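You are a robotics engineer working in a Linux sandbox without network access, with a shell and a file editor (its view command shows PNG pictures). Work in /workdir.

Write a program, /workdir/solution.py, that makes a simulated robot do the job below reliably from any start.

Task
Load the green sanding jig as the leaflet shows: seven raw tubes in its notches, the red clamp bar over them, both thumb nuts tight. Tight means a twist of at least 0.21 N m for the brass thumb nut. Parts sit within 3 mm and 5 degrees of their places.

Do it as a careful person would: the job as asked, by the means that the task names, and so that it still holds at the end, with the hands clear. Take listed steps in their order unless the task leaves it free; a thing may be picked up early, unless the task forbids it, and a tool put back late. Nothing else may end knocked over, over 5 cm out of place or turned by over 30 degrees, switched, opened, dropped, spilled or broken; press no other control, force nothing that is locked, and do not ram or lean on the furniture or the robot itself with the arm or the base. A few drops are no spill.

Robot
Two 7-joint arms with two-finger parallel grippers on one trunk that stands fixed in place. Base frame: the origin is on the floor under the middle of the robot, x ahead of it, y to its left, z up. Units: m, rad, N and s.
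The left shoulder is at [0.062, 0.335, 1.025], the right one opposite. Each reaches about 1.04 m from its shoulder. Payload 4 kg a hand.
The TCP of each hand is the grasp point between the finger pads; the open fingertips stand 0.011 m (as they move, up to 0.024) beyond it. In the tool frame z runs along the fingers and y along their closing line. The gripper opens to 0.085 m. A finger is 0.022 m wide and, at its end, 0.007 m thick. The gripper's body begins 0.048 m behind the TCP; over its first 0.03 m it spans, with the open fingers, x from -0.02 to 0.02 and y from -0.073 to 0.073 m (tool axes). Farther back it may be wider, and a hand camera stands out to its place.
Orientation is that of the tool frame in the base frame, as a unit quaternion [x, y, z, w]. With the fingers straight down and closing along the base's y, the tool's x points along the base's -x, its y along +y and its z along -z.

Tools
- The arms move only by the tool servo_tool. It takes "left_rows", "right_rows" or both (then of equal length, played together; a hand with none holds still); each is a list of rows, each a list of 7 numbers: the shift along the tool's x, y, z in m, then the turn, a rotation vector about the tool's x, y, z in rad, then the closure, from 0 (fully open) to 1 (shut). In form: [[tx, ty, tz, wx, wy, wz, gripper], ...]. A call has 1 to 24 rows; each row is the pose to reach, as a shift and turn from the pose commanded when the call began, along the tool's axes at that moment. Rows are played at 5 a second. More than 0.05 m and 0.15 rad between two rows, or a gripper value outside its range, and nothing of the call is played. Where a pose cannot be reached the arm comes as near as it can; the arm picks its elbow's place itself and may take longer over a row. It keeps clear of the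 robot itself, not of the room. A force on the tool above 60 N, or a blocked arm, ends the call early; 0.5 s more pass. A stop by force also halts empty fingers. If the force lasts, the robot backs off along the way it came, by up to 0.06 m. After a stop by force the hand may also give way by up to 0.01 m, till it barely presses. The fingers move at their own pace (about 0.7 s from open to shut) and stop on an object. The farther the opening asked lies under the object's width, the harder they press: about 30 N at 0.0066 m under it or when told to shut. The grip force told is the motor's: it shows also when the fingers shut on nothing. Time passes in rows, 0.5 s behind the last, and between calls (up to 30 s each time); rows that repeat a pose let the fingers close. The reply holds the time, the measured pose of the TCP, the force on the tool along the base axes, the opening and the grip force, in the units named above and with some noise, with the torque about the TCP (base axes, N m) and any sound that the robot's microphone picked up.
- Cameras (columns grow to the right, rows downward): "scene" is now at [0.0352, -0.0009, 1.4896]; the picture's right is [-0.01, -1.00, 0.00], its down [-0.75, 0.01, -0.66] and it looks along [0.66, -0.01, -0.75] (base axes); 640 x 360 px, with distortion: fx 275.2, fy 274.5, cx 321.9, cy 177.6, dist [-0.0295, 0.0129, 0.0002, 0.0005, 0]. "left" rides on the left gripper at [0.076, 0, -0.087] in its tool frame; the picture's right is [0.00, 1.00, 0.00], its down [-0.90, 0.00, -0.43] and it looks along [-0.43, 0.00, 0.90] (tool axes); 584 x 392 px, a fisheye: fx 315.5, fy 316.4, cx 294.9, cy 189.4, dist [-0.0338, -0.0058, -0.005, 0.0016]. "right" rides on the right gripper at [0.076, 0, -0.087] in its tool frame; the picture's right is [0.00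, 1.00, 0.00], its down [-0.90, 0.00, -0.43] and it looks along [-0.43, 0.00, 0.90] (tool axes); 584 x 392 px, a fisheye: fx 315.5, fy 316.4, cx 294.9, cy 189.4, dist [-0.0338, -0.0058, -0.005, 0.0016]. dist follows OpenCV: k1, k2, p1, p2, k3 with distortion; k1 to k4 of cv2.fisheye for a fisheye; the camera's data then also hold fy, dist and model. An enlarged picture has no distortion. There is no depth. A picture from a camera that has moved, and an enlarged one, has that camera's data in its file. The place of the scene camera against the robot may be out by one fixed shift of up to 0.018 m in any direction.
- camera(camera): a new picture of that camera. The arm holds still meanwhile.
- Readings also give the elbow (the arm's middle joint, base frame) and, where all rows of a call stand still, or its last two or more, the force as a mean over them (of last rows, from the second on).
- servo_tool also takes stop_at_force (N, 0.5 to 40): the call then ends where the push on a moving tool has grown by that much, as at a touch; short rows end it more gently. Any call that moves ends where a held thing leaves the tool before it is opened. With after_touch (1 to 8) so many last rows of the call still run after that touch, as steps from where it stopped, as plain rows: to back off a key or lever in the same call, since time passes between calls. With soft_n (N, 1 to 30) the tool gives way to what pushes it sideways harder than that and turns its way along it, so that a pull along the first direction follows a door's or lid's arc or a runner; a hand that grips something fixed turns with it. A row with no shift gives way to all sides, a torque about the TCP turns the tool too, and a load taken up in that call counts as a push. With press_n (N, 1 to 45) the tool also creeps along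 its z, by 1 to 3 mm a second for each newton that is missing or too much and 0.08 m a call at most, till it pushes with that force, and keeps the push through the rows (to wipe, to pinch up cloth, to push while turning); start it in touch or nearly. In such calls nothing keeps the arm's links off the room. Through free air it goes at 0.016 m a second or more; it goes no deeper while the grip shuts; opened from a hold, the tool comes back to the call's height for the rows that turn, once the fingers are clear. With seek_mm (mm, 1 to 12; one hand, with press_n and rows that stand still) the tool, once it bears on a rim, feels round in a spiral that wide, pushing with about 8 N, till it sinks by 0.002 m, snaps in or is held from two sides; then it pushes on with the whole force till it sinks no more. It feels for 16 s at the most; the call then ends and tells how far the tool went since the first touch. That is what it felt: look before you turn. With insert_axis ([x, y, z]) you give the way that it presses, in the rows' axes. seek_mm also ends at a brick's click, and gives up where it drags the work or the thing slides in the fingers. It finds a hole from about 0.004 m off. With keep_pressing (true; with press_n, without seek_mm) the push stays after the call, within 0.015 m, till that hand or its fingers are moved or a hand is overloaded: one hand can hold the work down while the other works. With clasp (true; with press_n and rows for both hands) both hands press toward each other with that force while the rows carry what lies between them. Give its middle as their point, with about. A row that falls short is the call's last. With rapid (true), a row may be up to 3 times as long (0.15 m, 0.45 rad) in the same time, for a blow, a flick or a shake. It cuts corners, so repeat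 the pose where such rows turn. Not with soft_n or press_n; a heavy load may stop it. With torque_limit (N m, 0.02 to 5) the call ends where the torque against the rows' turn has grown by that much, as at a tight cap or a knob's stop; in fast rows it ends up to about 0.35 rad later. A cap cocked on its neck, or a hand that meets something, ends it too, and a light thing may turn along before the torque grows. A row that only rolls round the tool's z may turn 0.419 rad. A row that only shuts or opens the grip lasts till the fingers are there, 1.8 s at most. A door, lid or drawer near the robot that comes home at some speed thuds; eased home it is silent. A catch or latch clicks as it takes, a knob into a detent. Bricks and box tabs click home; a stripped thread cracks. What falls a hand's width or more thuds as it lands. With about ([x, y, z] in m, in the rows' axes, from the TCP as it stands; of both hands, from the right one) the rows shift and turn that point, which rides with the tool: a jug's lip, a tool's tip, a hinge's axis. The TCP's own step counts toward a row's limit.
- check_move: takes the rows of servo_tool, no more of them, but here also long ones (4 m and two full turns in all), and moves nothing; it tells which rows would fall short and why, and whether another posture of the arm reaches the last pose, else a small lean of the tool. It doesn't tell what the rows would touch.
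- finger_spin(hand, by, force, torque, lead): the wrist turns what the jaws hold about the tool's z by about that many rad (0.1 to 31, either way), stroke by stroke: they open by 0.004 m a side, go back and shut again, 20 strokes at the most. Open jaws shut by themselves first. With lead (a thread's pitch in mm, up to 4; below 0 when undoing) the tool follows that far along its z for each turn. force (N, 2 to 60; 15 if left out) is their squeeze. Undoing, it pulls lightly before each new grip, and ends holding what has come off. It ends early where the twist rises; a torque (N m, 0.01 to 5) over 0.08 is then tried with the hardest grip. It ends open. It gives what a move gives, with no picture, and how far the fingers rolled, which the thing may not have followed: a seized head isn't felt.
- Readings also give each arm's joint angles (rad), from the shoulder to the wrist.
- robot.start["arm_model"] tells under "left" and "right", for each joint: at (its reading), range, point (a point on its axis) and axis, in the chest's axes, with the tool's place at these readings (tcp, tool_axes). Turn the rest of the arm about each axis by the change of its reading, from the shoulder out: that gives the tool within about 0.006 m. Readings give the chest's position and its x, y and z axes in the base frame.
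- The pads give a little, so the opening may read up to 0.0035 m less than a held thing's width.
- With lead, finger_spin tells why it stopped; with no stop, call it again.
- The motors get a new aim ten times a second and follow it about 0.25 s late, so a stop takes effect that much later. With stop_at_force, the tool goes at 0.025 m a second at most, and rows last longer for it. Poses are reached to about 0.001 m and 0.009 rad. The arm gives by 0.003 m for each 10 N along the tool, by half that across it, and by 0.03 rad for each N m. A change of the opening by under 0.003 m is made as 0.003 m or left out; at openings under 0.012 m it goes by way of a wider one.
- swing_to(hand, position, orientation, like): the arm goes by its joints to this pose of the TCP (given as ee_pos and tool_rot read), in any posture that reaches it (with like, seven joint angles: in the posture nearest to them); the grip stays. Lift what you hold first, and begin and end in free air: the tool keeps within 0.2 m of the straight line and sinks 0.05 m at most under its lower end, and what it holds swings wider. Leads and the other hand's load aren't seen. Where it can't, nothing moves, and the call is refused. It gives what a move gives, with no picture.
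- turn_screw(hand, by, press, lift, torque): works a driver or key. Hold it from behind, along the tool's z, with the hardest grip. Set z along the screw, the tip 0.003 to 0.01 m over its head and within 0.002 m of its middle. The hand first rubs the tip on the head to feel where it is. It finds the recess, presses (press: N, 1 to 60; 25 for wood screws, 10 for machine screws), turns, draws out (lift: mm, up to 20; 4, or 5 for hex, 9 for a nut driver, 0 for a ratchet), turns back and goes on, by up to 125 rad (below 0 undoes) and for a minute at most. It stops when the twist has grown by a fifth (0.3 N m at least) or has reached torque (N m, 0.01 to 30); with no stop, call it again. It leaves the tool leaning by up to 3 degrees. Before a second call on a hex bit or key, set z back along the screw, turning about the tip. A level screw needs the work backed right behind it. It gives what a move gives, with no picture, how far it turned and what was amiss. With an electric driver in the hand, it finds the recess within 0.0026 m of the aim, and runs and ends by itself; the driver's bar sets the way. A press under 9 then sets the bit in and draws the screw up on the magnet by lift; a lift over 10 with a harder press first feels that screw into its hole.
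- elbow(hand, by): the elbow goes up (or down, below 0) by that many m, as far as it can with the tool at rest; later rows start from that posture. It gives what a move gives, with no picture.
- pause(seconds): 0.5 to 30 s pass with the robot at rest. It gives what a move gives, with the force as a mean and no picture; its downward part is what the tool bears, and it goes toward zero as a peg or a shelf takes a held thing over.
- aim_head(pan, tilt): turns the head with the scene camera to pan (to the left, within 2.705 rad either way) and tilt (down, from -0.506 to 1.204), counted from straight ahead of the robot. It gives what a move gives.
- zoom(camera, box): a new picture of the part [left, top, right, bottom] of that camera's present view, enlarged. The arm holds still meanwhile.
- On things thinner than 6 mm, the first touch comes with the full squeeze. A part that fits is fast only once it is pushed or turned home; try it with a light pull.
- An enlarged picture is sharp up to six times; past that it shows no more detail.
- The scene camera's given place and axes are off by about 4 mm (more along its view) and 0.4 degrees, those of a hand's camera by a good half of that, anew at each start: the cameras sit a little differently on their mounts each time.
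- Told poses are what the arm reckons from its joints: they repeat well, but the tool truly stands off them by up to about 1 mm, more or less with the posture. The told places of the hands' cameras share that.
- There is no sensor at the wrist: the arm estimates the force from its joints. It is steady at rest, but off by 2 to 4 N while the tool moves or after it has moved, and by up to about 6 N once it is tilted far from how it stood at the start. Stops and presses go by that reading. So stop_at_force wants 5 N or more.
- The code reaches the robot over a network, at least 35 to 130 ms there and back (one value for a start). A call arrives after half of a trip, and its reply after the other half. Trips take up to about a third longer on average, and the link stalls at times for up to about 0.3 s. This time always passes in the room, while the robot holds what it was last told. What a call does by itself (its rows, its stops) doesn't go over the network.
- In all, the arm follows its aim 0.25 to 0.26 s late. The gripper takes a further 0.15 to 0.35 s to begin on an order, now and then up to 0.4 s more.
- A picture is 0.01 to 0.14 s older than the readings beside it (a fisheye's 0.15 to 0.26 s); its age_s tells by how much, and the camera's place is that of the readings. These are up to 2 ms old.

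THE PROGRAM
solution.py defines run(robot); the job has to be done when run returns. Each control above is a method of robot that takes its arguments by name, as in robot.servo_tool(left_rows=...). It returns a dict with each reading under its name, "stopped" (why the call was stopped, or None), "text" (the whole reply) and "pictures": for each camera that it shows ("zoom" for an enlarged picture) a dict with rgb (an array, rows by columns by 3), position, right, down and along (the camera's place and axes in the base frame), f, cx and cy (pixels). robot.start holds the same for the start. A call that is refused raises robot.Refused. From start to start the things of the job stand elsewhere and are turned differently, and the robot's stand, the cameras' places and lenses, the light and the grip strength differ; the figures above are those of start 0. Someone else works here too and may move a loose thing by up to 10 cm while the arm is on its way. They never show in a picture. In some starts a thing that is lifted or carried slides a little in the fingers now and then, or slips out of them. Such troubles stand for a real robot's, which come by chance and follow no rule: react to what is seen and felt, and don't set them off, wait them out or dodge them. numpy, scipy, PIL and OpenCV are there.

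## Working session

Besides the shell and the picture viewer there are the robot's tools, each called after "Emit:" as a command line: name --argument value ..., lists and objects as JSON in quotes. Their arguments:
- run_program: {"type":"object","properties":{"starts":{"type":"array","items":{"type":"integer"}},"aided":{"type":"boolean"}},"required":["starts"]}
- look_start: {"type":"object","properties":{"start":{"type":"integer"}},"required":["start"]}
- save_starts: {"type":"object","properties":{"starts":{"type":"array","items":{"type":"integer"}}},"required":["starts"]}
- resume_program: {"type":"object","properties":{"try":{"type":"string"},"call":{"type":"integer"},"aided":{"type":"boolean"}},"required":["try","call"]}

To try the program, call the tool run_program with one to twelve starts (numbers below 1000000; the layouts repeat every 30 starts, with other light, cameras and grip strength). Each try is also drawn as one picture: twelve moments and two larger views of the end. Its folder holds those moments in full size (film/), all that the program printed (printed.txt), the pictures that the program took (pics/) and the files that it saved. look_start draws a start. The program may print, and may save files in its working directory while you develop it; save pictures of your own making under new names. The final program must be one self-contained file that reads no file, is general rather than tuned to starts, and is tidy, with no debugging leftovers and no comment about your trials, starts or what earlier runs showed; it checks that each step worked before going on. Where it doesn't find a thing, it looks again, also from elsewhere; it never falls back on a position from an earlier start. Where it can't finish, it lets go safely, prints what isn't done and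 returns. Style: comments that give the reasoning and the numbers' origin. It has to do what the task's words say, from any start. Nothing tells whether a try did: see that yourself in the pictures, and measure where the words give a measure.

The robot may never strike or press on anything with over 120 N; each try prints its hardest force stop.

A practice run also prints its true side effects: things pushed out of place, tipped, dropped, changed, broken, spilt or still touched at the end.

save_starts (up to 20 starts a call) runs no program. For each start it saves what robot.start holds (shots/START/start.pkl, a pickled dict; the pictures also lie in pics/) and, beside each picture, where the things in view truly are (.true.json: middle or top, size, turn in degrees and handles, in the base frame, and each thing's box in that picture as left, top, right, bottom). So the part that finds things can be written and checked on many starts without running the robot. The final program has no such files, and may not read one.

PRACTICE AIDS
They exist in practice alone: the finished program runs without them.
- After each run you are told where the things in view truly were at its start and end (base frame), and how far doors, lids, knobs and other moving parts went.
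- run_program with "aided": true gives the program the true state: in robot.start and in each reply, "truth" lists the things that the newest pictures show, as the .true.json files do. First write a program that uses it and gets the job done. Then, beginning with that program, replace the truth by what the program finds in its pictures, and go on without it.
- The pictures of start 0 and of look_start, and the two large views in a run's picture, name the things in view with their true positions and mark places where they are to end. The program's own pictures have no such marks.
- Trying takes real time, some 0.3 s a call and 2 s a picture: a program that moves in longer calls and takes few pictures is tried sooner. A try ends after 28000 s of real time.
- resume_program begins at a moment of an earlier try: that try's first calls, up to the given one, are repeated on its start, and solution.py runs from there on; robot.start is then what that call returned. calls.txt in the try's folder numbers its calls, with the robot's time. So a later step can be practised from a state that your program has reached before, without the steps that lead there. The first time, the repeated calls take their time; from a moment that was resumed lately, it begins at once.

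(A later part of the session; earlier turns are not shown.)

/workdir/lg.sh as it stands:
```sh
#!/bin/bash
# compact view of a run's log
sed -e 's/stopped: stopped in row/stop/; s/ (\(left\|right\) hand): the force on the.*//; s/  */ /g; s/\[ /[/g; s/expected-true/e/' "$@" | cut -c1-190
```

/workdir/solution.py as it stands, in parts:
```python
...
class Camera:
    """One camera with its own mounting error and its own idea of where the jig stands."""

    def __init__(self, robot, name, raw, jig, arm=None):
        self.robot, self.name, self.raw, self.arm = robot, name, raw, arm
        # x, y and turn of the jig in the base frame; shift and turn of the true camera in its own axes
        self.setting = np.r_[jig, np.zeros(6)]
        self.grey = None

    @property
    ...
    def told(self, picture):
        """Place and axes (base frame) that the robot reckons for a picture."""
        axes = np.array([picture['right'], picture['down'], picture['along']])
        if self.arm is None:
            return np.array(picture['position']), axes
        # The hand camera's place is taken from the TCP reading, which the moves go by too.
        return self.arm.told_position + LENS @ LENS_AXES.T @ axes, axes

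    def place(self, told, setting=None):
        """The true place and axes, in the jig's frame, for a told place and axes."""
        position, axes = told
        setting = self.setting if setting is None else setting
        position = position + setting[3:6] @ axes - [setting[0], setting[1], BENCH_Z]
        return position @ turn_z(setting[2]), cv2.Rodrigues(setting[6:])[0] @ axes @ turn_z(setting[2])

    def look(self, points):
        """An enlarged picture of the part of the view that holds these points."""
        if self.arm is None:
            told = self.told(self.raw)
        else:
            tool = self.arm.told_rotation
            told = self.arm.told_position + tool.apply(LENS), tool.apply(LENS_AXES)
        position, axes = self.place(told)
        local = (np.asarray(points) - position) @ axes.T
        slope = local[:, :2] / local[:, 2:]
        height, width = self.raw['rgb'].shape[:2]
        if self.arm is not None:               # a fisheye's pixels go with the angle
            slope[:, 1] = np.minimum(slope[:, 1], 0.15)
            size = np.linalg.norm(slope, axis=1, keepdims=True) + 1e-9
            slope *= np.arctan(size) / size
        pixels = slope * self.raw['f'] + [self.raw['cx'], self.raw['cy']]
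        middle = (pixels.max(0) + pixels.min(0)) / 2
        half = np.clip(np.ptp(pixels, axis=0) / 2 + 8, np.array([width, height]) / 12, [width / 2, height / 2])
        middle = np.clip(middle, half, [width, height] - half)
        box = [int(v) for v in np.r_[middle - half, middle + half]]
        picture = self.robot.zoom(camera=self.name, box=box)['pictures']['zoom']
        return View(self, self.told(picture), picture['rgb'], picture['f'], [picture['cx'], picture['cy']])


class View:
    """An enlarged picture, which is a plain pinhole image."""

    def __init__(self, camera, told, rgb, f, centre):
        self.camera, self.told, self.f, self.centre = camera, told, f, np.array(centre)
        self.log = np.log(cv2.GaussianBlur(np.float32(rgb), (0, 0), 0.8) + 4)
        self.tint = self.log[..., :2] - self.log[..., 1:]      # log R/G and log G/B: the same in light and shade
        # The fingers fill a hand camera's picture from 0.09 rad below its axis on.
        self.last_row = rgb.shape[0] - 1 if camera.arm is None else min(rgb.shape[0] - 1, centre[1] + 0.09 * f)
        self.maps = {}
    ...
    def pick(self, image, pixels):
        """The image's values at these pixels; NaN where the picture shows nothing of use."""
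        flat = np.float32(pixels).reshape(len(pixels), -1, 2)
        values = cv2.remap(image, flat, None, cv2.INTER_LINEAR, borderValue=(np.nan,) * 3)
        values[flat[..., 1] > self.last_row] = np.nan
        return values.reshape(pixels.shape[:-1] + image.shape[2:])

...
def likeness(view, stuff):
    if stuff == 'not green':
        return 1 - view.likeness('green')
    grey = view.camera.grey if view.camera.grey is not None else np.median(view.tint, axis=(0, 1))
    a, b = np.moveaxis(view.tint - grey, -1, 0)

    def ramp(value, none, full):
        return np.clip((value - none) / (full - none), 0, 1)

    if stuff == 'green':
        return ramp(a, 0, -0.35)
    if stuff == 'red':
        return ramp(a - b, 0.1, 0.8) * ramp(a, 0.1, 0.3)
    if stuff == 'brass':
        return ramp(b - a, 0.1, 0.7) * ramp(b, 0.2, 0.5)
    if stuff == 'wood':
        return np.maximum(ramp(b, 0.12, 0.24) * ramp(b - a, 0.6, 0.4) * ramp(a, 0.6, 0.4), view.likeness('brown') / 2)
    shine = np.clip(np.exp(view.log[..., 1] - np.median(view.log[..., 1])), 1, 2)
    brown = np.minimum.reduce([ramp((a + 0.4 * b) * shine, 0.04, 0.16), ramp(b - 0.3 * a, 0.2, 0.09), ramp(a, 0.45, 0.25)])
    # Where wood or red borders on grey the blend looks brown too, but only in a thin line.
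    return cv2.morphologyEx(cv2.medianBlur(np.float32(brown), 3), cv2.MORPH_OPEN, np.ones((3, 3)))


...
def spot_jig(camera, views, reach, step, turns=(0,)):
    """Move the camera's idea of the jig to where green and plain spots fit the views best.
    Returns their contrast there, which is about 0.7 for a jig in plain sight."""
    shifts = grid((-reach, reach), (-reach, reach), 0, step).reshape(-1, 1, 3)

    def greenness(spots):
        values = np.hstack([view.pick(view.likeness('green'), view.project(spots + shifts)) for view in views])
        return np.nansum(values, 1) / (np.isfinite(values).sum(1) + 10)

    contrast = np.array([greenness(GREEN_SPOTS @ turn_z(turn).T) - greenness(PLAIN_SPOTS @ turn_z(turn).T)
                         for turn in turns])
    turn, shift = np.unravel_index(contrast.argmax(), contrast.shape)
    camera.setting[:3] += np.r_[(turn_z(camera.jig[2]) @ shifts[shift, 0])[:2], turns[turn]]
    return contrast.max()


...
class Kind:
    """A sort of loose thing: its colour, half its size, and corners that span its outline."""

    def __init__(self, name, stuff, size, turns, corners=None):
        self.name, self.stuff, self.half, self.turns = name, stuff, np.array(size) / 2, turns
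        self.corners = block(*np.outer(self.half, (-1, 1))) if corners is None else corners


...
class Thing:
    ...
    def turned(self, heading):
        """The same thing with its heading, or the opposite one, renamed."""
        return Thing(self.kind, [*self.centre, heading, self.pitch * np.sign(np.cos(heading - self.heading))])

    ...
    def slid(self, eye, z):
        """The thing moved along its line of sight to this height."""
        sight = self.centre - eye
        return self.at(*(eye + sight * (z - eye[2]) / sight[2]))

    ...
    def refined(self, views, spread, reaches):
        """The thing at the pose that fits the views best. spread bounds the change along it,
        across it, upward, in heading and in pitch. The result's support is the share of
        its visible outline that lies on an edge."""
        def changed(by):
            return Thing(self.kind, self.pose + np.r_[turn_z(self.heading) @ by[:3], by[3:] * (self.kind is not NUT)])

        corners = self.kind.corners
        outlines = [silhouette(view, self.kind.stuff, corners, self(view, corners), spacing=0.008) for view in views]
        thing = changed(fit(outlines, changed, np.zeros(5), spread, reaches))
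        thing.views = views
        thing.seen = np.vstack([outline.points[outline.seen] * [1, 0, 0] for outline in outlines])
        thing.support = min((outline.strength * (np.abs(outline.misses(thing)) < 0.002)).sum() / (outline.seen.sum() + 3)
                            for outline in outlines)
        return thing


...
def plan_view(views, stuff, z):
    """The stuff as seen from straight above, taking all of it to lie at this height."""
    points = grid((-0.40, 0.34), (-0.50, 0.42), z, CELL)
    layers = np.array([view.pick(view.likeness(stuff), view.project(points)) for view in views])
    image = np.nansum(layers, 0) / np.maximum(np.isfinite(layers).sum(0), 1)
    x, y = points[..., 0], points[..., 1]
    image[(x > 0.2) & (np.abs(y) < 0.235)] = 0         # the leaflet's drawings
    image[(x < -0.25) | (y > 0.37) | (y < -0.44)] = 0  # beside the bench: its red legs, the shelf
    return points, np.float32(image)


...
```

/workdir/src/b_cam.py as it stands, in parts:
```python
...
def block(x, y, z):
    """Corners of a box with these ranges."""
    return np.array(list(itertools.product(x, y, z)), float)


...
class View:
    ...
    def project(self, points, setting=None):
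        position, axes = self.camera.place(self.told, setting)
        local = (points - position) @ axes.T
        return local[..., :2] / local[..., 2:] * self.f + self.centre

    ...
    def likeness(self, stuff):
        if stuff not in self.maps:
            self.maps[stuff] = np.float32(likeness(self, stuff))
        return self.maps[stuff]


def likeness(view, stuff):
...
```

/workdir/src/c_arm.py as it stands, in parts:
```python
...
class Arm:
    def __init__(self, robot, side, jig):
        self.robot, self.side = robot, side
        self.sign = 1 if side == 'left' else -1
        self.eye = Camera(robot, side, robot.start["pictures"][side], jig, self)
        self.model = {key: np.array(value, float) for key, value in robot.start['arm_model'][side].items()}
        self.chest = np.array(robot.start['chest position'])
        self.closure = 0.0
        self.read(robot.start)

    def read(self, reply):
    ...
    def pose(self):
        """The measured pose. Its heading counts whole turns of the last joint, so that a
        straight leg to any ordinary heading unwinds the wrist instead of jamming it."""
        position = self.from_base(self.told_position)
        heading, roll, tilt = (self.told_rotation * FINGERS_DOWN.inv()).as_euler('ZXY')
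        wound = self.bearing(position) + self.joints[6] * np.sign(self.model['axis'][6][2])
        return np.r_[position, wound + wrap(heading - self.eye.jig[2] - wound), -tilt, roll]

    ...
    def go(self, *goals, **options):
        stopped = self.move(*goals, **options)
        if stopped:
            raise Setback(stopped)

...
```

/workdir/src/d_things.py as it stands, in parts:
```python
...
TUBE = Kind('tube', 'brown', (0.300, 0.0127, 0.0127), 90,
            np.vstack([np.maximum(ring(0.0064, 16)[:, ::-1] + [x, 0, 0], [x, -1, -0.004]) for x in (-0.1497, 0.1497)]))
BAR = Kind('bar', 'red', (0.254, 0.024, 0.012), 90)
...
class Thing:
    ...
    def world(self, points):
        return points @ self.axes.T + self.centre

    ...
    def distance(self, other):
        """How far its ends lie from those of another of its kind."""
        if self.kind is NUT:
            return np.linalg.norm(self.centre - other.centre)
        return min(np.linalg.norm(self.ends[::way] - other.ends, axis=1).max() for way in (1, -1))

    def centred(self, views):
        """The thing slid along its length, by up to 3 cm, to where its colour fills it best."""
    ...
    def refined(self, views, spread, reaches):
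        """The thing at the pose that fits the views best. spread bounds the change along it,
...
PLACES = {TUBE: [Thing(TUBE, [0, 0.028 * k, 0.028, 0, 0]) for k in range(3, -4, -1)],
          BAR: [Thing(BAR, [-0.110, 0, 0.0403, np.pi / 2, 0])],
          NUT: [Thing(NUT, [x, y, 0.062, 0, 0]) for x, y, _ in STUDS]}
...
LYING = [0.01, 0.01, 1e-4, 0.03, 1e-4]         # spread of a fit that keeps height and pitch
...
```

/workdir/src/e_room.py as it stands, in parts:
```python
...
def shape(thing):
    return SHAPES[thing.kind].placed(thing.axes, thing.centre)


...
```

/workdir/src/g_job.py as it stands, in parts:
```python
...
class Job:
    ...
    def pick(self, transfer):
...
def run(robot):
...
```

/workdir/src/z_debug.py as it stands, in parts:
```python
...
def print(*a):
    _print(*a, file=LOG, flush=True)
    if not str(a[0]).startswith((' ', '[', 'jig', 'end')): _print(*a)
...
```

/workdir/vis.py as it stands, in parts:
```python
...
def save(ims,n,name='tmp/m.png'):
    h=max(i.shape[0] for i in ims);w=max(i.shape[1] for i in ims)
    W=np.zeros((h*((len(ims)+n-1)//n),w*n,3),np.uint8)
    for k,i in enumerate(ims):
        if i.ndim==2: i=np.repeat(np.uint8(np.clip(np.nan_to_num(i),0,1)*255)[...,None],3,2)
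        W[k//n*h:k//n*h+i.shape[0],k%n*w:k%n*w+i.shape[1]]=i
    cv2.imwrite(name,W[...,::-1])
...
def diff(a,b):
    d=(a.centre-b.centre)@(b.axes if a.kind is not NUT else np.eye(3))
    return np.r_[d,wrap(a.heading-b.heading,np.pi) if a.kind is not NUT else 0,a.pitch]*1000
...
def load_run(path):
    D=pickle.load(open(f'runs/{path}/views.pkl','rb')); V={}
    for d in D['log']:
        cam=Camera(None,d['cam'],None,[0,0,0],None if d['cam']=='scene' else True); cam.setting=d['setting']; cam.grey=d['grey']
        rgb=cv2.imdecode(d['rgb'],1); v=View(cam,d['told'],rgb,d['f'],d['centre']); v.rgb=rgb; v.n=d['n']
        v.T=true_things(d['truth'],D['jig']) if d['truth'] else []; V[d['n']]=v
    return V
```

```bash
cd /workdir && cat > sm.sh <<'E'
#!/bin/bash
for d in $(ls -dv runs/$1_start*); do echo "== ${d#*start} $(head -1 $d/log.txt | tr -s ' ')"; ./lg.sh $d/log.txt | grep "MOVED\|SLIDE\|looking\|Not\|sound" | grep -v "MOVED nut\[-110"; done
E
chmod +x sm.sh; ./sm.sh 024
```

```text
== 16 jig [685. 78. 740.] [-2. 6.1 -3. ] [-0.4 -0.1 1. ] [-0.5 -1.2 -1.8] t 66
 [67] SLIDE tube [20. -0.7 24.3 0. ] -> [19.4 -0.5 26.4 2. ] z 99
 [153] SLIDE tube [-38. -0.6 15.8 0. ] -> [-37.5 -0.4 16. 7. ] z 103
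== 17 jig [685. 28. 740.] [ 5.6 11.3 0.9] [-0.2 -0.2 -3.7] [-0. -1.5 1.1] t 63
 [206] SLIDE nut [0.1 -0.1 19.3 0. ] -> [-1. -0.2 19.8 3. ] z 106
 [207] SLIDE nut [-1. -0.2 19.8 3. ] -> [-0.3 0.2 19.6 7. ] z 106
 [208] SLIDE nut [-0.3 0.2 19.6 7. ] -> [-0. -0.2 17.4 0. ] z 79
== 18 jig [685. 28. 740.] [ 6.7 -6.8 4.4] [-0.4 0.4 -0.1] [ 0.3 -1.2 -4.2] t 66
== 19 jig [685. 78. 740.] [-2.7 -3.5 5.8] [-0.1 -0.2 -0.3] [0.1 0.1 1.8] t 60
== 20 jig [735. 78. 740.] [ 9.8 9.9 10. ] [-0.3 1.5 -0. ] [ 0.6 0.6 -2. ] t 65
 [50] SLIDE tube [-1.1 0.2 21.8 0. ] -> [-0. 0.8 21.8 7. ] z 104
 [206] SLIDE nut [0.6 1. 16.3 7. ] -> [0.8 0.5 17.3 4. ] z 105
 [207] SLIDE nut [0.8 0.5 17.3 4. ] -> [0.9 0.8 17. 0. ] z 105
== 22 jig [735. 78. 740.] [12.7 -0.7 -3.9] [1. 0.9 0.6] [ 0.2 -0.5 -1.8] t 65
== 23 jig [685. -22. 740.] [ 2.3 11.5 7.4] [-0.6 0.1 -1.5] [-0.4 -0.4 -1.6] t 63
 [51] SLIDE tube [19.4 0. 21.1 1. ] -> [19.9 -0.4 20.5 4. ] z 105
 [52] SLIDE tube [19.9 -0.4 20.5 4. ] -> [19.9 -0.3 20.2 7. ] z 104
 [69] SLIDE tube [122.3 0.4 21.1 0. ] -> [122.4 -0.9 21.5 4. ] z 105
 [70] SLIDE tube [122.4 -0.9 21.5 4. ] -> [122.5 -0.9 20.7 7. ] z 104
 [227] SLIDE nut [-0.2 -0.5 18.7 8. ] -> [0.3 0.1 18.7 1. ] z 106
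== 24 jig [685. -72. 740.] [-8.1 2.3 2.3] [ 0.1 -1. 1.9] [-0. 0.2 -1.5] t 62
 [152] SLIDE tube [-60. -0.2 23.4 158. ] -> [-59.6 -0.2 23.3 164. ] z 106
 [206] SLIDE nut [0. -0.5 22.6 6. ] -> [-0.6 -0.2 22.9 4. ] z 108
 [207] SLIDE nut [-0.6 -0.2 22.9 4. ] -> [-0.5 -0.8 22.5 2. ] z 108
 [208] SLIDE nut [-0.5 -0.8 22.5 2. ] -> [-0.5 -0.6 22.5 0. ] z 84
== 25 jig [685. -22. 740.] [-12.5 -0.6 1.8] [-0.4 1. 2.5] [-0.7 -0.4 -2.2] t 60
 [66] SLIDE tube [0.5 0.1 17.3 0. ] -> [-0.4 -0.6 17.4 2. ] z 99
 [68] SLIDE tube [-0.6 -0.8 17.5 2. ] -> [-0.7 -0.8 17.1 0. ] z 45
 [205] SLIDE nut [1.7 0.5 19.7 0. ] -> [1.2 0.4 19.7 3. ] z 105
 [206] SLIDE nut [1.2 0.4 19.7 3. ] -> [1.1 -0.2 19.5 7. ] z 106
 [207] SLIDE nut [1.1 -0.2 19.5 7. ] -> [1. 0.1 18.1 0. ] z 80
== 26 jig [735. 128. 740.] [ 8.4 8.5 -2.2] [ 0.6 -0.1 0.7] [ 0.1 -0.2 -1.2] t 66
 [167] MOVED bar[-14. 213. 6. -2. 0.] -> bar[-38. 223. 6. -2. 0.] hand 106 -> 58
 [168] MOVED bar[-38. 223. 6. -2. 0.] -> bar[-91. 246. 6. -2. 0.] hand 63 -> 39
 [219] SLIDE nut [-0.4 0.1 20.2 0. ] -> [-0.3 0. 19.9 3. ] z 105
 [220] SLIDE nut [-0.3 0. 19.9 3. ] -> [-0.6 -0. 19.9 7. ] z 106
 [221] SLIDE nut [-0.6 -0. 19.9 7. ] -> [0.1 -0. 18.2 0. ] z 80
== 27 jig [685. 28. 740.] [-3. -0.6 -4.1] [-0. 0.1 -0.2] [-0.1 0.2 -1.2] t 64
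 [119] SLIDE tube [0.3 0.6 17.6 0. ] -> [-0.1 0.4 17.9 4. ] z 101
 [121] SLIDE tube [-0.8 0.4 18.2 4. ] -> [-0.4 -0. 17.8 0. ] z 46
 [172] SLIDE bar [0.1 0.4 22.2 0. ] -> [0. -0.6 21.9 3. ] z 103
 [173] SLIDE bar [0. -0.6 21.9 3. ] -> [-0.4 0. 22. 7. ] z 104
== 29 jig [685. 128. 740.] [15.3 1.4 -1.9] [ 0.2 -0. -1.6] [-0.6 1.1 1. ] t 64
 [156] SLIDE tube [120.6 0.3 22.3 157. ] -> [119.9 1.1 22.1 150. ] z 104
```

```bash
cd /workdir
sed -n '186,198p' runs/023_start14/calls.txt; cat > t18.py <<'E'
from vis import *
from multiprocessing import Pool
def one(run):
    V=load_run(run); out=[]
    ns=sorted(n for n,v in V.items() if v.camera.name=='scene')[4:]
    for a,b in zip(ns[::2],ns[1::2]):
        V[a].camera=V[b].camera; vs=[V[a],V[b]]
        for u in V[b].T:
            if u.kind is not TUBE: continue
            p=min(PLACES[TUBE],key=u.distance)
            if u.distance(p)>0.015: continue
            bar=any(t.kind is BAR and t.centre[2]>0.03 for t in V[b].T)
            t=p.refined(vs,LYING,(0.008,0.004)).centred(vs).refined(vs,LYING,(0.004,0.002))
            # far end alone
            xs=np.arange(0.12,0.18,0.0005)
            top=p.world(block(xs,[-0.002,0,0.002],[0.0063]))
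            f=np.nanmean([v.pick(v.likeness('brown'),v.project(top)) for v in vs],0).reshape(-1,3).mean(1)
            far=xs[np.cumsum(f-0.5).argmax()]-0.15
            out.append([int(run.split('start')[1]),b,bar,*((u.centre-p.centre)*1000),*diff(t,p)[[0,1,3]],t.distance(p)*1000,far*1000])
    return out
if __name__=='__main__':
    runs=[r[5:] for r in sorted(glob.glob('runs/02[234]_start*'))]
    R=np.array(sum(Pool(2).map(one,runs),[])); np.save('tmp/seat.npy',R)
    ok=R[:,5]<1
    print('not seated'); print(R[~ok])
    for bar in (0,1):
        S=R[ok&(R[:,2]==bar)]; print('bar',bar,len(S),'mean',S[:,6:].mean(0),'sd',S[:,6:].std(0),'min',S[:,6:].min(0),'max',S[:,6:].max(0))
E
python3 t18.py 2>&1 | grep -v Warn
```

```text
186 343.3 s servo_tool
187 345.8 s servo_tool
188 347.5 s servo_tool
189 350.8 s servo_tool
190 354.0 s servo_tool
191 371.6 s servo_tool
192 373.1 s servo_tool
193 374.7 s servo_tool
194 375.9 s servo_tool
195 377.8 s servo_tool
196 380.1 s servo_tool
197 380.2 s zoom
198 380.2 s zoom
not seated
[[  2.    92.     0.    -6.    -1.     4.    -7.66   0.31  -2.32   7.68  -9.5 ]
 [  2.   179.     0.    -9.     0.     4.    -9.44   0.26  -4.9    9.49 -11.  ]
 [  3.    95.     0.    -5.     0.     4.    -7.53   0.03   0.03   7.54 -10.  ]
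 [  3.   163.     0.     7.     0.     4.    15.54  -0.14  -3.54  15.55  14.  ]
 [  3.   197.     0.    -9.     0.     4.    -9.64  -0.3    6.74   9.72 -12.  ]]
bar 0 762 mean [ 0.33  0.52 -0.94  1.48 -3.31] sd [1.36 0.31 1.42 0.6  0.96] min [-3.45 -0.36 -6.15  0.12 -5.5 ] max [ 2.46  1.05  3.74  3.61 -1.  ]
bar 1 546 mean [ 0.01  0.52 -0.75  1.46 -3.38] sd [1.41 0.32 1.47 0.67 0.96] min [-3.47 -0.3  -6.5   0.25 -5.5 ] max [ 1.98  1.06  3.84  3.55 -1.  ]
```

```bash
cd /workdir && mkdir -p old && cp -r src old/src_024
cat > src/a_head.py <<'E'
"""Load the sanding jig: seven tubes into the notches, the clamp bar over them, both nuts tight.

The jig is bolted to its bench, so all geometry is kept in the jig's frame: the origin lies on
the bench under the middle of the plate, x runs along the notches away from the robot, y to the
left and z up. Each camera is first calibrated on the jig. Then every go starts from a fresh look
of the head at the whole bench, measures one thing closely with a hand's camera, and plans a grip
and a route against a box model of the room. Whatever goes wrong ends in letting go and looking
again. Lengths are in m and angles in rad.
"""
import functools
import heapq
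import itertools

import cv2
import numpy as np
from scipy.spatial.transform import Rotation

BENCH_Z = 0.740                  # height of the bench top; the calibration takes up any rest
UP = np.array([0.0, 0.0, 1.0])
ACROSS = np.linspace(-1, 1, 9)


class Trouble(Exception):
    """The job cannot be finished."""


class Setback(Exception):
    """A step went wrong; it is worth a new look and another go."""


def turn_z(angle):
    c, s = np.cos(angle), np.sin(angle)
    return np.array([[c, -s, 0.0], [s, c, 0.0], [0.0, 0.0, 1.0]])


def turn_y(angle):
    c, s = np.cos(angle), np.sin(angle)
    return np.array([[c, 0.0, s], [0.0, 1.0, 0.0], [-s, 0.0, c]])


def wrap(angle, period=2 * np.pi):
    return (angle + period / 2) % period - period / 2


def block(x, y, z):
    """All points with these coordinates; for three ranges, the corners of a box."""
    return np.array(list(itertools.product(x, y, z)), float)


def ring(radius, count):
    angles = (np.arange(count) + 0.5) * 2 * np.pi / count
    return radius * np.c_[np.cos(angles), np.sin(angles), np.zeros(count)]


def grid(x, y, z, step):
    """A level raster of points; rows go with x and columns with y."""
    return np.stack(np.meshgrid(np.arange(*x, step), np.arange(*y, step), [z], indexing='ij'), -1)[:, :, 0]
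E
cat > src/b_cam.py <<'E'


# ------------------------------------------------------------------------------------ cameras
# A hand's camera in the tool frame, from the robot's data: place, and right, down and along.
LENS = np.array([0.076, 0.0, -0.087])
LENS_AXES = np.array([[0.0, 1.0, 0.0], [-0.9027, 0.0, -0.4303], [-0.4303, 0.0, 0.9027]])


class Camera:
    """One camera with its own mounting error and its own idea of where the jig stands."""

    def __init__(self, robot, name, raw, jig, arm=None):
        self.robot, self.name, self.raw, self.arm = robot, name, raw, arm
        # x, y and turn of the jig in the base frame; shift and turn of the true camera in its own axes
        self.setting = np.r_[jig, np.zeros(6)]
        self.grey = None         # the tint of the bare bench, which is this camera's colour cast

    @property
    def jig(self):
        return self.setting[:3]

    def told(self, picture):
        """Place and axes (base frame) that the robot reckons for a picture."""
        axes = np.array([picture['right'], picture['down'], picture['along']])
        if self.arm is None:
            return np.array(picture['position']), axes
        # A hand camera's place is taken from the TCP reading, which the moves go by too.
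        return self.arm.told_position + LENS @ LENS_AXES.T @ axes, axes

    def place(self, told, setting=None):
        """The true place and axes, in the jig's frame, for a told place and axes."""
        position, axes = told
        setting = self.setting if setting is None else setting
        position = position + setting[3:6] @ axes - [setting[0], setting[1], BENCH_Z]
        return position @ turn_z(setting[2]), cv2.Rodrigues(setting[6:])[0] @ axes @ turn_z(setting[2])

    def look(self, points):
        """An enlarged picture of the part of the view that holds these points."""
        if self.arm is None:
            told = self.told(self.raw)
        else:
            tool = self.arm.told_rotation
            told = self.arm.told_position + tool.apply(LENS), tool.apply(LENS_AXES)
        position, axes = self.place(told)
        local = (np.asarray(points) - position) @ axes.T
        slope = local[:, :2] / local[:, 2:]
        if self.arm is not None:
            slope[:, 1] = np.minimum(slope[:, 1], 0.15)        # lower down it only sees the fingers
            size = np.linalg.norm(slope, axis=1, keepdims=True) + 1e-9
            slope *= np.arctan(size) / size                    # a fisheye's pixels go with the angle
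        pixels = slope * self.raw['f'] + [self.raw['cx'], self.raw['cy']]
        whole = np.array(self.raw['rgb'].shape[1::-1])
        half = np.clip(np.ptp(pixels, axis=0) / 2 + 8, whole / 12, whole / 2)      # sharp up to six times
        middle = np.clip((pixels.max(0) + pixels.min(0)) / 2, half, whole - half)
        box = [int(v) for v in np.r_[middle - half, middle + half]]
        picture = self.robot.zoom(camera=self.name, box=box)['pictures']['zoom']
        return View(self, self.told(picture), picture['rgb'], picture['f'], [picture['cx'], picture['cy']])


class View:
    """An enlarged picture, which is a plain pinhole image."""

    def __init__(self, camera, told, rgb, f, centre):
        self.camera, self.told, self.f, self.centre = camera, told, f, np.array(centre)
        self.log = np.log(cv2.GaussianBlur(np.float32(rgb), (0, 0), 0.8) + 4)
        self.tint = self.log[..., :2] - self.log[..., 1:]      # log R/G and log G/B: the same in light and shade
        # The fingers fill a hand camera's picture from 0.09 rad below its axis on.
        self.last_row = rgb.shape[0] - 1 if camera.arm is None else min(rgb.shape[0] - 1, centre[1] + 0.09 * f)
        self.maps = {}

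    @property
    def eye(self):
        return self.camera.place(self.told)[0]

    def project(self, points, setting=None):
        position, axes = self.camera.place(self.told, setting)
        local = (points - position) @ axes.T
        return local[..., :2] / local[..., 2:] * self.f + self.centre

    def pick(self, image, pixels):
        """The image's values at these pixels; NaN where the picture shows nothing of use."""
        flat = np.float32(pixels).reshape(len(pixels), -1, 2)
        values = cv2.remap(image, flat, None, cv2.INTER_LINEAR, borderValue=(np.nan,) * 3)
        values[flat[..., 1] > self.last_row] = np.nan
        return values.reshape(pixels.shape[:-1] + image.shape[2:])

    def sample(self, stuff, points):
        """How much the picture looks like the stuff at these points."""
        return self.pick(self.likeness(stuff), self.project(points))

    def likeness(self, stuff):
        if stuff not in self.maps:
            self.maps[stuff] = np.float32(likeness(self, stuff))
        return self.maps[stuff]


def likeness(view, stuff):
    """A map from 0 to 1 of where a view shows some stuff. Tints count from the bench's grey, and
    each ramp runs from the nearest other tint in the room to that of the stuff."""
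    if stuff == 'not green':
        return 1 - view.likeness('green')
    grey = view.camera.grey if view.camera.grey is not None else np.median(view.tint, axis=(0, 1))
    a, b = np.moveaxis(view.tint - grey, -1, 0)

    def ramp(value, none, full):
        return np.clip((value - none) / (full - none), 0, 1)

    if stuff == 'green':
        return ramp(a, 0, -0.35)
    if stuff == 'red':
        return ramp(a - b, 0.1, 0.8) * ramp(a, 0.1, 0.3)
    if stuff == 'brass':
        return ramp(b - a, 0.1, 0.7) * ramp(b, 0.2, 0.5)
    if stuff == 'wood':          # tubes hide much of the cradle, so they count half
        return np.maximum(ramp(b, 0.12, 0.24) * ramp(b - a, 0.6, 0.4) * ramp(a, 0.6, 0.4), view.likeness('brown') / 2)
    # Raw steel is a faint brown: warmer than the bench, less yellow than wood and less red than
    # the bar. A highlight washes the tint out as much as it brightens.
    shine = np.clip(np.exp(view.log[..., 1] - np.median(view.log[..., 1])), 1, 2)
    brown = np.minimum.reduce([ramp((a + 0.4 * b) * shine, 0.04, 0.16), ramp(b - 0.3 * a, 0.2, 0.09), ramp(a, 0.45, 0.25)])
    # Where wood or red borders on grey the blend looks brown too, but only in a thin line.
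    return cv2.morphologyEx(cv2.medianBlur(np.float32(brown), 3), cv2.MORPH_OPEN, np.ones((3, 3)))


# ------------------------------------------------------------------------- fitting to pictures
EDGE_NOISE = 0.0015              # scatter of one edge point, reflections included
EDGE_BIAS = 0.002                # how much too fat or thin blur and ramps can make a whole outline


class Outline:
    """Marks along the silhouette of a convex body, which a view should show as the edge of some
    stuff. A placing (a Setting or a Thing) says where the body's points lie and are seen."""

    def __init__(self, view, stuff, corners, placing, spacing, only_along=None):
        self.view, self.image = view, view.likeness(stuff)
        pixels = np.float32(placing.project(view, corners))
        corners = corners[cv2.convexHull(pixels, clockwise=False, returnPoints=False)[:, 0]]
        points, ways = [], []
        for a, b in zip(corners, np.roll(corners, -1, axis=0)):
            length = np.linalg.norm(b - a)
            if only_along is None or abs((b - a) @ only_along) > length / 2:
                count = int(length / spacing) + 1
                points += [a + (b - a) * (i + 0.5) / count for i in range(count)]
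                ways += [(b - a) / length] * count
        self.points, self.ways = np.array(points), np.array(ways)

    def search(self, placing, reach):
        """Find, across the line at each mark and within reach, where the stuff ends most sharply."""
        pixels = placing.project(self.view, self.points)
        along = placing.project(self.view, self.points + 1e-4 * self.ways) - pixels
        along /= np.linalg.norm(along, axis=1, keepdims=True)
        self.outward = along[:, ::-1] * [1, -1]
        self.scale = np.linalg.norm(placing.world(self.points) - self.view.eye, axis=1).mean() / self.view.f
        soft = max(1.2, 0.0004 / self.scale)                   # pixels: just above the lens blur
        half, span = int(5 * soft), int(2 * reach / self.scale) + 1        # both in half pixels
        across = np.arange(-span - half, span + half + 1) / 2
        spots = (pixels[:, None, None] + across[:, None, None] * self.outward[:, None, None]
                 + np.array([-1.2, 0, 1.2])[:, None] * soft * along[:, None, None])
        profile = self.view.pick(self.image, spots).mean(2)
        offsets = np.arange(-half, half + 1) / 2
        kernel = -offsets * np.exp(-0.5 * (offsets / soft) ** 2)
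        fall = np.lib.stride_tricks.sliding_window_view(profile, len(kernel), axis=1) @ (kernel / kernel[:half].sum())
        self.seen = np.isfinite(fall[:, span])
        fall = np.nan_to_num(fall)
        best = fall.argmax(1)
        inner = np.clip(best, 1, 2 * span - 1)
        left, peak, right = (fall[np.arange(len(fall)), inner + k] for k in (-1, 0, 1))
        shift = (inner - span + np.clip(0.5 * (left - right) / (left - 2 * peak + right - 1e-9), -1, 1)) / 2
        self.edge = pixels + shift[:, None] * self.outward
        # A fall of under 0.12 is grain; from 0.32 on it is a clear edge.
        self.strength = np.where(self.seen & (best == inner), np.clip(peak / 0.2 - 0.6, 0, 1), 0)

    def misses(self, placing):
        return ((placing.project(self.view, self.points) - self.edge) * self.outward).sum(1) * self.scale

    def hits(self, placing):
        """How many marks lie on an edge."""
        return (self.strength * (np.abs(self.misses(placing)) < EDGE_BIAS)).sum()


def fit(outlines, placing, guess, spread, reaches):
    """Shift the values till placing(values) puts the outlines on the pictures' edges, searching
    ever closer. spread is how far each value may plausibly lie from its guess."""
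    values, spread = np.array(guess, float), np.array(spread, float)
    # Each outline gets an unknown for its bias, or that would be mistaken for distance.
    swell = np.repeat(np.eye(len(outlines)), [len(outline.points) for outline in outlines], axis=0) * EDGE_BIAS

    def misses(values):
        return np.concatenate([outline.misses(placing(values)) for outline in outlines])

    for reach in reaches:
        for outline in outlines:
            outline.search(placing(values), reach)
        strength = np.concatenate([outline.strength for outline in outlines])
        miss = misses(values)
        slopes = np.c_[np.stack([misses(values + nudge) - miss for nudge in np.diag(spread) * 1e-3], 1) * 1e3, swell]
        pull = np.r_[(guess - values) / spread, np.zeros(len(outlines))]
        change = np.zeros_like(pull)
        for tolerance in (reach, reach / 2, reach / 4, reach / 4):         # stray edges lose their say
            weight = strength / (1 + ((miss + slopes @ change) / tolerance) ** 2) / EDGE_NOISE ** 2
            change = np.linalg.solve(slopes.T * weight @ slopes + np.eye(len(pull)), pull - slopes.T * weight @ miss)
        values += change[:len(values)] * spread
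    return values


# The jig's own marks, as measured on it: green plate, white label and four hexagon bolts.
PLATE = block((-0.158, 0.158), (-0.128, 0.128), (0, 0.010))
LABEL = block((-0.0487, -0.0313), (-0.0558, 0.0558), (0.0102,))
BOLTS = [np.vstack([ring(0.0062, 6) + [x, y, z] for z in (0.010, 0.0145)])
         for x in (-0.040, 0.136) for y in (-0.116, 0.116)]
# Spots on the bare plate; on the label, the bench and the combs next to them; on the bench alone.
GREEN_SPOTS = np.vstack([block((-0.051, -0.027), 0.05 * ACROSS, (0.010,)),
                         block(0.14 * ACROSS, (-0.124, -0.105, 0.105, 0.124), (0.010,)),
                         block((-0.07, 0.0, 0.04, 0.085), 0.09 * ACROSS, (0.010,))])
PLAIN_SPOTS = np.vstack([block((-0.044, -0.039, -0.034), 0.05 * ACROSS, (0.010,)),
                         block(0.14 * ACROSS, (-0.145, -0.133, 0.133, 0.145), (0.005,)),
                         block((-0.116, -0.102, 0.102, 0.116), 0.09 * ACROSS, (0.022,))])
GREY_SPOTS = np.vstack([block(0.14 * ACROSS, (-0.135, 0.135, 0.145), (0,)), block((-0.19, -0.175), 0.2 * ACROSS, (0,))])


def spot_jig(camera, views, reach, step, turns=(0,)):
    """Move the camera's idea of the jig to where green and plain spots fit the views best.
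    Returns their contrast there, which is about 0.7 for a jig in plain sight."""
    shifts = grid((-reach, reach), (-reach, reach), 0, step).reshape(-1, 1, 3)

    def greenness(spots):
        values = np.hstack([view.sample('green', spots + shifts) for view in views])
        return np.nansum(values, 1) / (np.isfinite(values).sum(1) + 10)    # few spots in view prove little

    contrast = np.array([greenness(GREEN_SPOTS @ turn_z(turn).T) - greenness(PLAIN_SPOTS @ turn_z(turn).T)
                         for turn in turns])
    turn, shift = np.unravel_index(contrast.argmax(), contrast.shape)
    camera.setting[:3] += np.r_[(turn_z(camera.jig[2]) @ shifts[shift, 0])[:2], turns[turn]]
    return contrast.max()


class Setting:
    """The jig as a camera with this setting would see it."""

    def __init__(self, values):
        self.values = values

    def world(self, points):
        return points

    def project(self, view, points):
        return view.project(points, self.values)


def calibrate(camera, views):
    """Fit the jig's place and the camera's mounting error to the jig's marks, and take the colour
    cast. Returns the share of the marks' outlines that lie on an edge."""
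    # The robot's data give a hand camera's place to a few mm, the head's to 18 mm, and axes to 0.4 degrees.
    spread = [0.05, 0.05, 0.05] + [0.004 if camera.arm else 0.012] * 3 + [0.006] * 3
    rough = Setting(camera.setting)
    marks = [Outline(view, 'not green', mark, rough, 0.005) for view in views for mark in BOLTS + [LABEL]]
    # Only the plate's long sides are clean: the end stops stand on its short ones.
    sides = [Outline(view, 'green', PLATE, rough, 0.012, only_along=[1, 0, 0]) for view in views]
    camera.setting = fit(marks + sides, Setting, camera.setting, spread, (0.006, 0.004, 0.003, 0.002, 0.0015))
    camera.grey = np.nanmedian(np.vstack([view.pick(view.tint, view.project(GREY_SPOTS)) for view in views]), axis=0)
    for view in views:
        view.maps.clear()
    return sum(mark.hits(Setting(camera.setting)) for mark in marks) / (sum(mark.seen.sum() for mark in marks) + 10)
E
cat > src/d_things.py <<'E'


# ------------------------------------------------------------------------------------- things
class Kind:
    """A sort of loose thing: its colour, half its size, and corners that span its outline."""

    def __init__(self, name, stuff, size, turns, corners=None):
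        self.name, self.stuff, self.half = name, stuff, np.array(size) / 2
        self.turns = turns       # degrees of heading, either way, at which to look for it
        self.corners = block(*np.outer(self.half, (-1, 1))) if corners is None else corners


# A tube's underside mirrors the ground, so its outline ends 4 mm under its axis. A nut shows
# only its knurled disc, the upper 8 mm. The cradle is a board with two lower, shorter rails' ends.
TUBE = Kind('tube', 'brown', (0.300, 0.0127, 0.0127), 90,
            np.vstack([np.maximum(ring(0.0064, 16)[:, ::-1] + [x, 0, 0], [x, -1, -0.004]) for x in (-0.1497, 0.1497)]))
BAR = Kind('bar', 'red', (0.254, 0.024, 0.012), 90)
NUT = Kind('nut', 'brass', (0.0285, 0.0285, 0.016), 0, np.vstack([ring(0.0147, 24) + [0, 0, z] for z in (0.001, 0.008)]))
CRADLE = Kind('cradle', 'wood', (0.208, 0.218, 0.022), 45,
              np.vstack([block((-0.104, 0.104), (-y, y), z) for y, z in ((0.109, (-0.011, -0.003)), (0.095, (0.011,)))]))
LEVEL = [0.01, 0.01, 1e-4, 0.03, 1e-4]         # spread of a fit that keeps height and pitch


class Thing:
    """A thing at a pose: x, y, z of its middle, heading and pitch of its length."""

    def __init__(self, kind, pose):
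        self.kind, self.pose = kind, np.array(pose, float)
        self.centre, (self.heading, self.pitch) = self.pose[:3], self.pose[3:]
        self.axes = turn_z(self.heading) @ turn_y(-self.pitch)

    def world(self, points):
        return points @ self.axes.T + self.centre

    def project(self, view, points):
        return view.project(self.world(points))

    @property
    def ends(self):
        return self.world(np.array([[-1, 0, 0], [1, 0, 0]]) * self.kind.half)

    def turned(self, heading):
        """The same thing with its heading, or the opposite one, renamed."""
        return Thing(self.kind, [*self.centre, heading, self.pitch * np.sign(np.cos(heading - self.heading))])

    def at(self, x, y, z):
        return Thing(self.kind, [x, y, z, self.heading, self.pitch])

    def slid(self, eye, z):
        """The thing moved along its line of sight to this height."""
        sight = self.centre - eye
        return self.at(*(eye + sight * (z - eye[2]) / sight[2]))

    def distance(self, other):
        """How far its ends lie from those of another thing; infinite for another kind."""
        if other.kind is not self.kind:
            return np.inf
        if self.kind is NUT:
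            return np.linalg.norm(self.centre - other.centre)
        return min(np.linalg.norm(self.ends[::way] - other.ends, axis=1).max() for way in (1, -1))

    def filling(self, views, lengths):
        """At these distances along it: above 0 where the views show its colour, below 0 where
        they show something else. Three tracks are taken, as a hole or a stud may break one."""
        half = self.kind.half
        tracks = self.world(block(lengths, half[1] * np.array([-0.7, 0, 0.7]), [half[2] / 2]))
        return sum(np.nan_to_num(view.sample(self.kind.stuff, tracks) - 0.5) for view in views).reshape(-1, 3).max(1)

    def centred(self, views):
        """The thing slid along its length, by up to 30 mm, to where its colour fills it best."""
        if self.kind is NUT:
            return self
        half = int(1000 * self.kind.half[0])
        scores = np.convolve(self.filling(views, np.arange(-half - 30, half + 31) / 1000), np.ones(2 * half + 1), 'valid')
        shift = np.flatnonzero(scores > scores.max() - 0.5).mean() - 30
        return self.at(*self.world(np.array([shift / 1000, 0, 0])))

    def shows_an_end(self, view):
        """Whether its colour ends within about 15 mm of where one of its ends should be."""
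        steps = np.linspace(0.008, 0.022, 8)
        return any(self.filling([view], way * (self.kind.half[0] - steps)).mean() > 0
                   > self.filling([view], way * (self.kind.half[0] + steps)).mean() for way in (1, -1))

    def refined(self, views, spread, reaches):
        """The thing at the pose that fits the views best. spread bounds the change along it,
        across it, upward, in heading and in pitch. The result also holds the views, the points
        of its axis that they show, and its support: the share of its outline on an edge."""
        def changed(by):
            return Thing(self.kind, self.pose + np.r_[turn_z(self.heading) @ by[:3], by[3:] * (self.kind is not NUT)])

        outlines = [Outline(view, self.kind.stuff, self.kind.corners, self, 0.008) for view in views]
        thing = changed(fit(outlines, changed, np.zeros(5), spread, reaches))
        thing.views = views
        thing.seen = thing.world(np.vstack([outline.points[outline.seen] for outline in outlines]) * [1, 0, 0])
        thing.support = min(outline.hits(thing) / (outline.seen.sum() + 3) for outline in outlines)
        return thing


# Measured on the jig: the tops of the studs, notches 28 mm apart, the bar resting on the tubes,
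# and a nut where it meets the thread.
STUDS = [np.array([-0.110, y, 0.063]) for y in (0.113, -0.113)]
PLACES = {TUBE: [Thing(TUBE, [0, 0.028 * k, 0.028, 0, 0]) for k in range(3, -4, -1)],
          BAR: [Thing(BAR, [-0.110, 0, 0.0403, np.pi / 2, 0])],
          NUT: [Thing(NUT, [x, y, 0.062, 0, 0]) for x, y, _ in STUDS]}
CELL = 0.002                     # a plan view's raster, about two of the head's enlarged pixels


def plan_view(views, stuff, z):
    """The stuff as seen from straight above, taking all of it to lie at this height."""
    points = grid((-0.40, 0.34), (-0.50, 0.42), z, CELL)
    layers = np.array([view.sample(stuff, points) for view in views])
    image = np.nansum(layers, 0) / np.maximum(np.isfinite(layers).sum(0), 1)
    x, y = points[..., 0], points[..., 1]
    image[(x > 0.2) & (np.abs(y) < 0.235)] = 0             # the leaflet's drawings
    image[(x < -0.25) | (y > 0.37) | (y < -0.44)] = 0      # beside the bench: its red legs, the shelf
    return points, np.float32(image)


def spot(views, kind, z, least):
    """Places where a rectangle of the kind's size is filled with its colour, to at least this
    share, and its surroundings are not; best first."""
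    points, image = plan_view(views, kind.stuff, z)
    size = np.int32(kind.half[1::-1] / CELL) * 2 + 1
    wider = size + 2 * max(3, size.min() // 4)
    side = int(np.hypot(*image.shape))
    hits = []
    for heading in np.radians(np.arange(-kind.turns, kind.turns + 1, 1.5)):    # a tube's ends move by 2 cells
        c, s = np.cos(heading), np.sin(heading)
        to_image = np.array([[c, s, 0], [-s, c, 0]])
        to_image[:, 2] = np.array(image.shape[::-1]) / 2 - to_image[:, :2] @ [side / 2, side / 2]
        turned = cv2.warpAffine(image, to_image, (side, side), flags=cv2.INTER_LINEAR | cv2.WARP_INVERSE_MAP)
        inside = cv2.blur(turned, size)
        around = (cv2.blur(turned, wider) * wider.prod() - inside * size.prod()) / (wider.prod() - size.prod())
        score = inside - around
        for row, column in np.argwhere((score > least / 2) & (score == cv2.dilate(score, np.ones((5, 5))))):
            place = points[0, 0] + np.r_[(to_image @ [column, row, 1])[::-1], 0] * CELL
            hits.append((score[row, column], Thing(kind, [*place, heading, 0])))
    things, core = [], block(np.linspace(-1, 1, 31), ACROSS[2:7], (0,)) * kind.half
    for _, thing in sorted(hits, key=lambda hit: -hit[0]):
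        cells = (thing.world(core) - points[0, 0]) / CELL
        if cv2.remap(image, *np.float32(cells.T[1::-1]), cv2.INTER_LINEAR).mean() > least:
            things.append(thing)
            # What one thing explains does not count again.
            image[(np.abs((points - thing.centre) @ thing.axes) < kind.half + 0.004).all(-1)] = 0
    return things


def resting_height(thing, others):
    """The height of a thing's middle if it lies in the cradle, on the jig or on the bench."""
    half = thing.kind.half[2]
    for other in others:
        if other.kind is CRADLE and (np.abs((thing.centre - other.centre) @ other.axes)[:2] < 0.098).all():
            return half + (0.0157 if thing.kind is TUBE else 0.008)        # its slots, its board
    if (np.abs(thing.centre[:2]) < PLATE.max(0)[:2]).all():
        on_combs = thing.kind is not NUT and np.abs(thing.ends[:, 1]).max() < 0.1
        return half + (0.0217 if on_combs else 0.010)                      # the notches, the plate
    return half


def find_things(views, places, least=0.5):
    """Everything that the views show on the bench. One eye tells no height, so a thing that
    lines up with one of the places is taken to be as high as that, and any other to be at rest."""
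    eye = views[0].eye
    things = [cradle.refined(views, LEVEL, (0.02, 0.01, 0.005, 0.003)) for cradle in spot(views, CRADLE, 0.011, 0.45)[:1]]
    for kind in PLACES:
        for thing in spot(views, kind, 0.02 if kind is TUBE else 0.012, least)[:len(PLACES[kind])]:
            # The bar's place lies 30 mm above the plan view, where it looks 11 mm too long.
            heights = [place.centre[2] for place in places
                       if thing.slid(eye, place.centre[2]).distance(place) < (0.02 if kind is BAR else 0.012)]
            thing = thing.slid(eye, heights[0] if heights else resting_height(thing, things))
            things.append(thing.refined(views, LEVEL, (0.008, 0.004)).centred(views).refined(views, LEVEL, (0.004, 0.002)))
    return things


def located(thing, views, others):
    """A thing's pose from a hand's pair of close views, or None if they do not show it there."""
    for rise in (0, 0.015, 0.03, 0.045):       # it may lie on top of something
        rough = thing.slid(thing.views[0].eye, thing.centre[2] + rise)
        rough = rough.refined(thing.views + views, [0.01, 0.01, 0.01, 0.03, 0.04], (0.012, 0.008, 0.005)).centred(views)
        close = rough.refined(views, [0.005, 0.005, 0.005, 0.02, 0.02], (0.005, 0.003, 0.002))
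        if close.support > 0.35:               # a shiny tube gives 0.5 or more, bare ground next to none
            # A shiny flank takes on the colour of what it lies on, which puts the stereo height
            # out by up to 3 mm. So the height of that ground counts where the two agree.
            z = resting_height(close, others)
            if abs(close.seen[:, 2].mean() - z) < 0.004 and abs(close.pitch) < 0.03:
                return Thing(thing.kind, [*close.centre[:2], z, close.heading, 0]).refined(views, LEVEL, (0.004, 0.002))
            return close
    return None
E
python3 - <<'E'
p='/workdir/src/d_things.py'; s=open(p).read()
s=s.replace("The cradle is a board with two lower, shorter rails' ends.","The cradle is a board with a slotted rail at each end.")
open(p,'w').write(s)
import cv2,numpy as np
pts=np.float32(np.random.rand(10,2)*100)
h=cv2.convexHull(pts,clockwise=False,returnPoints=False)[:,0]; print(cv2.contourArea(pts[h],True))
E
```

```text
5679.645533062319
```

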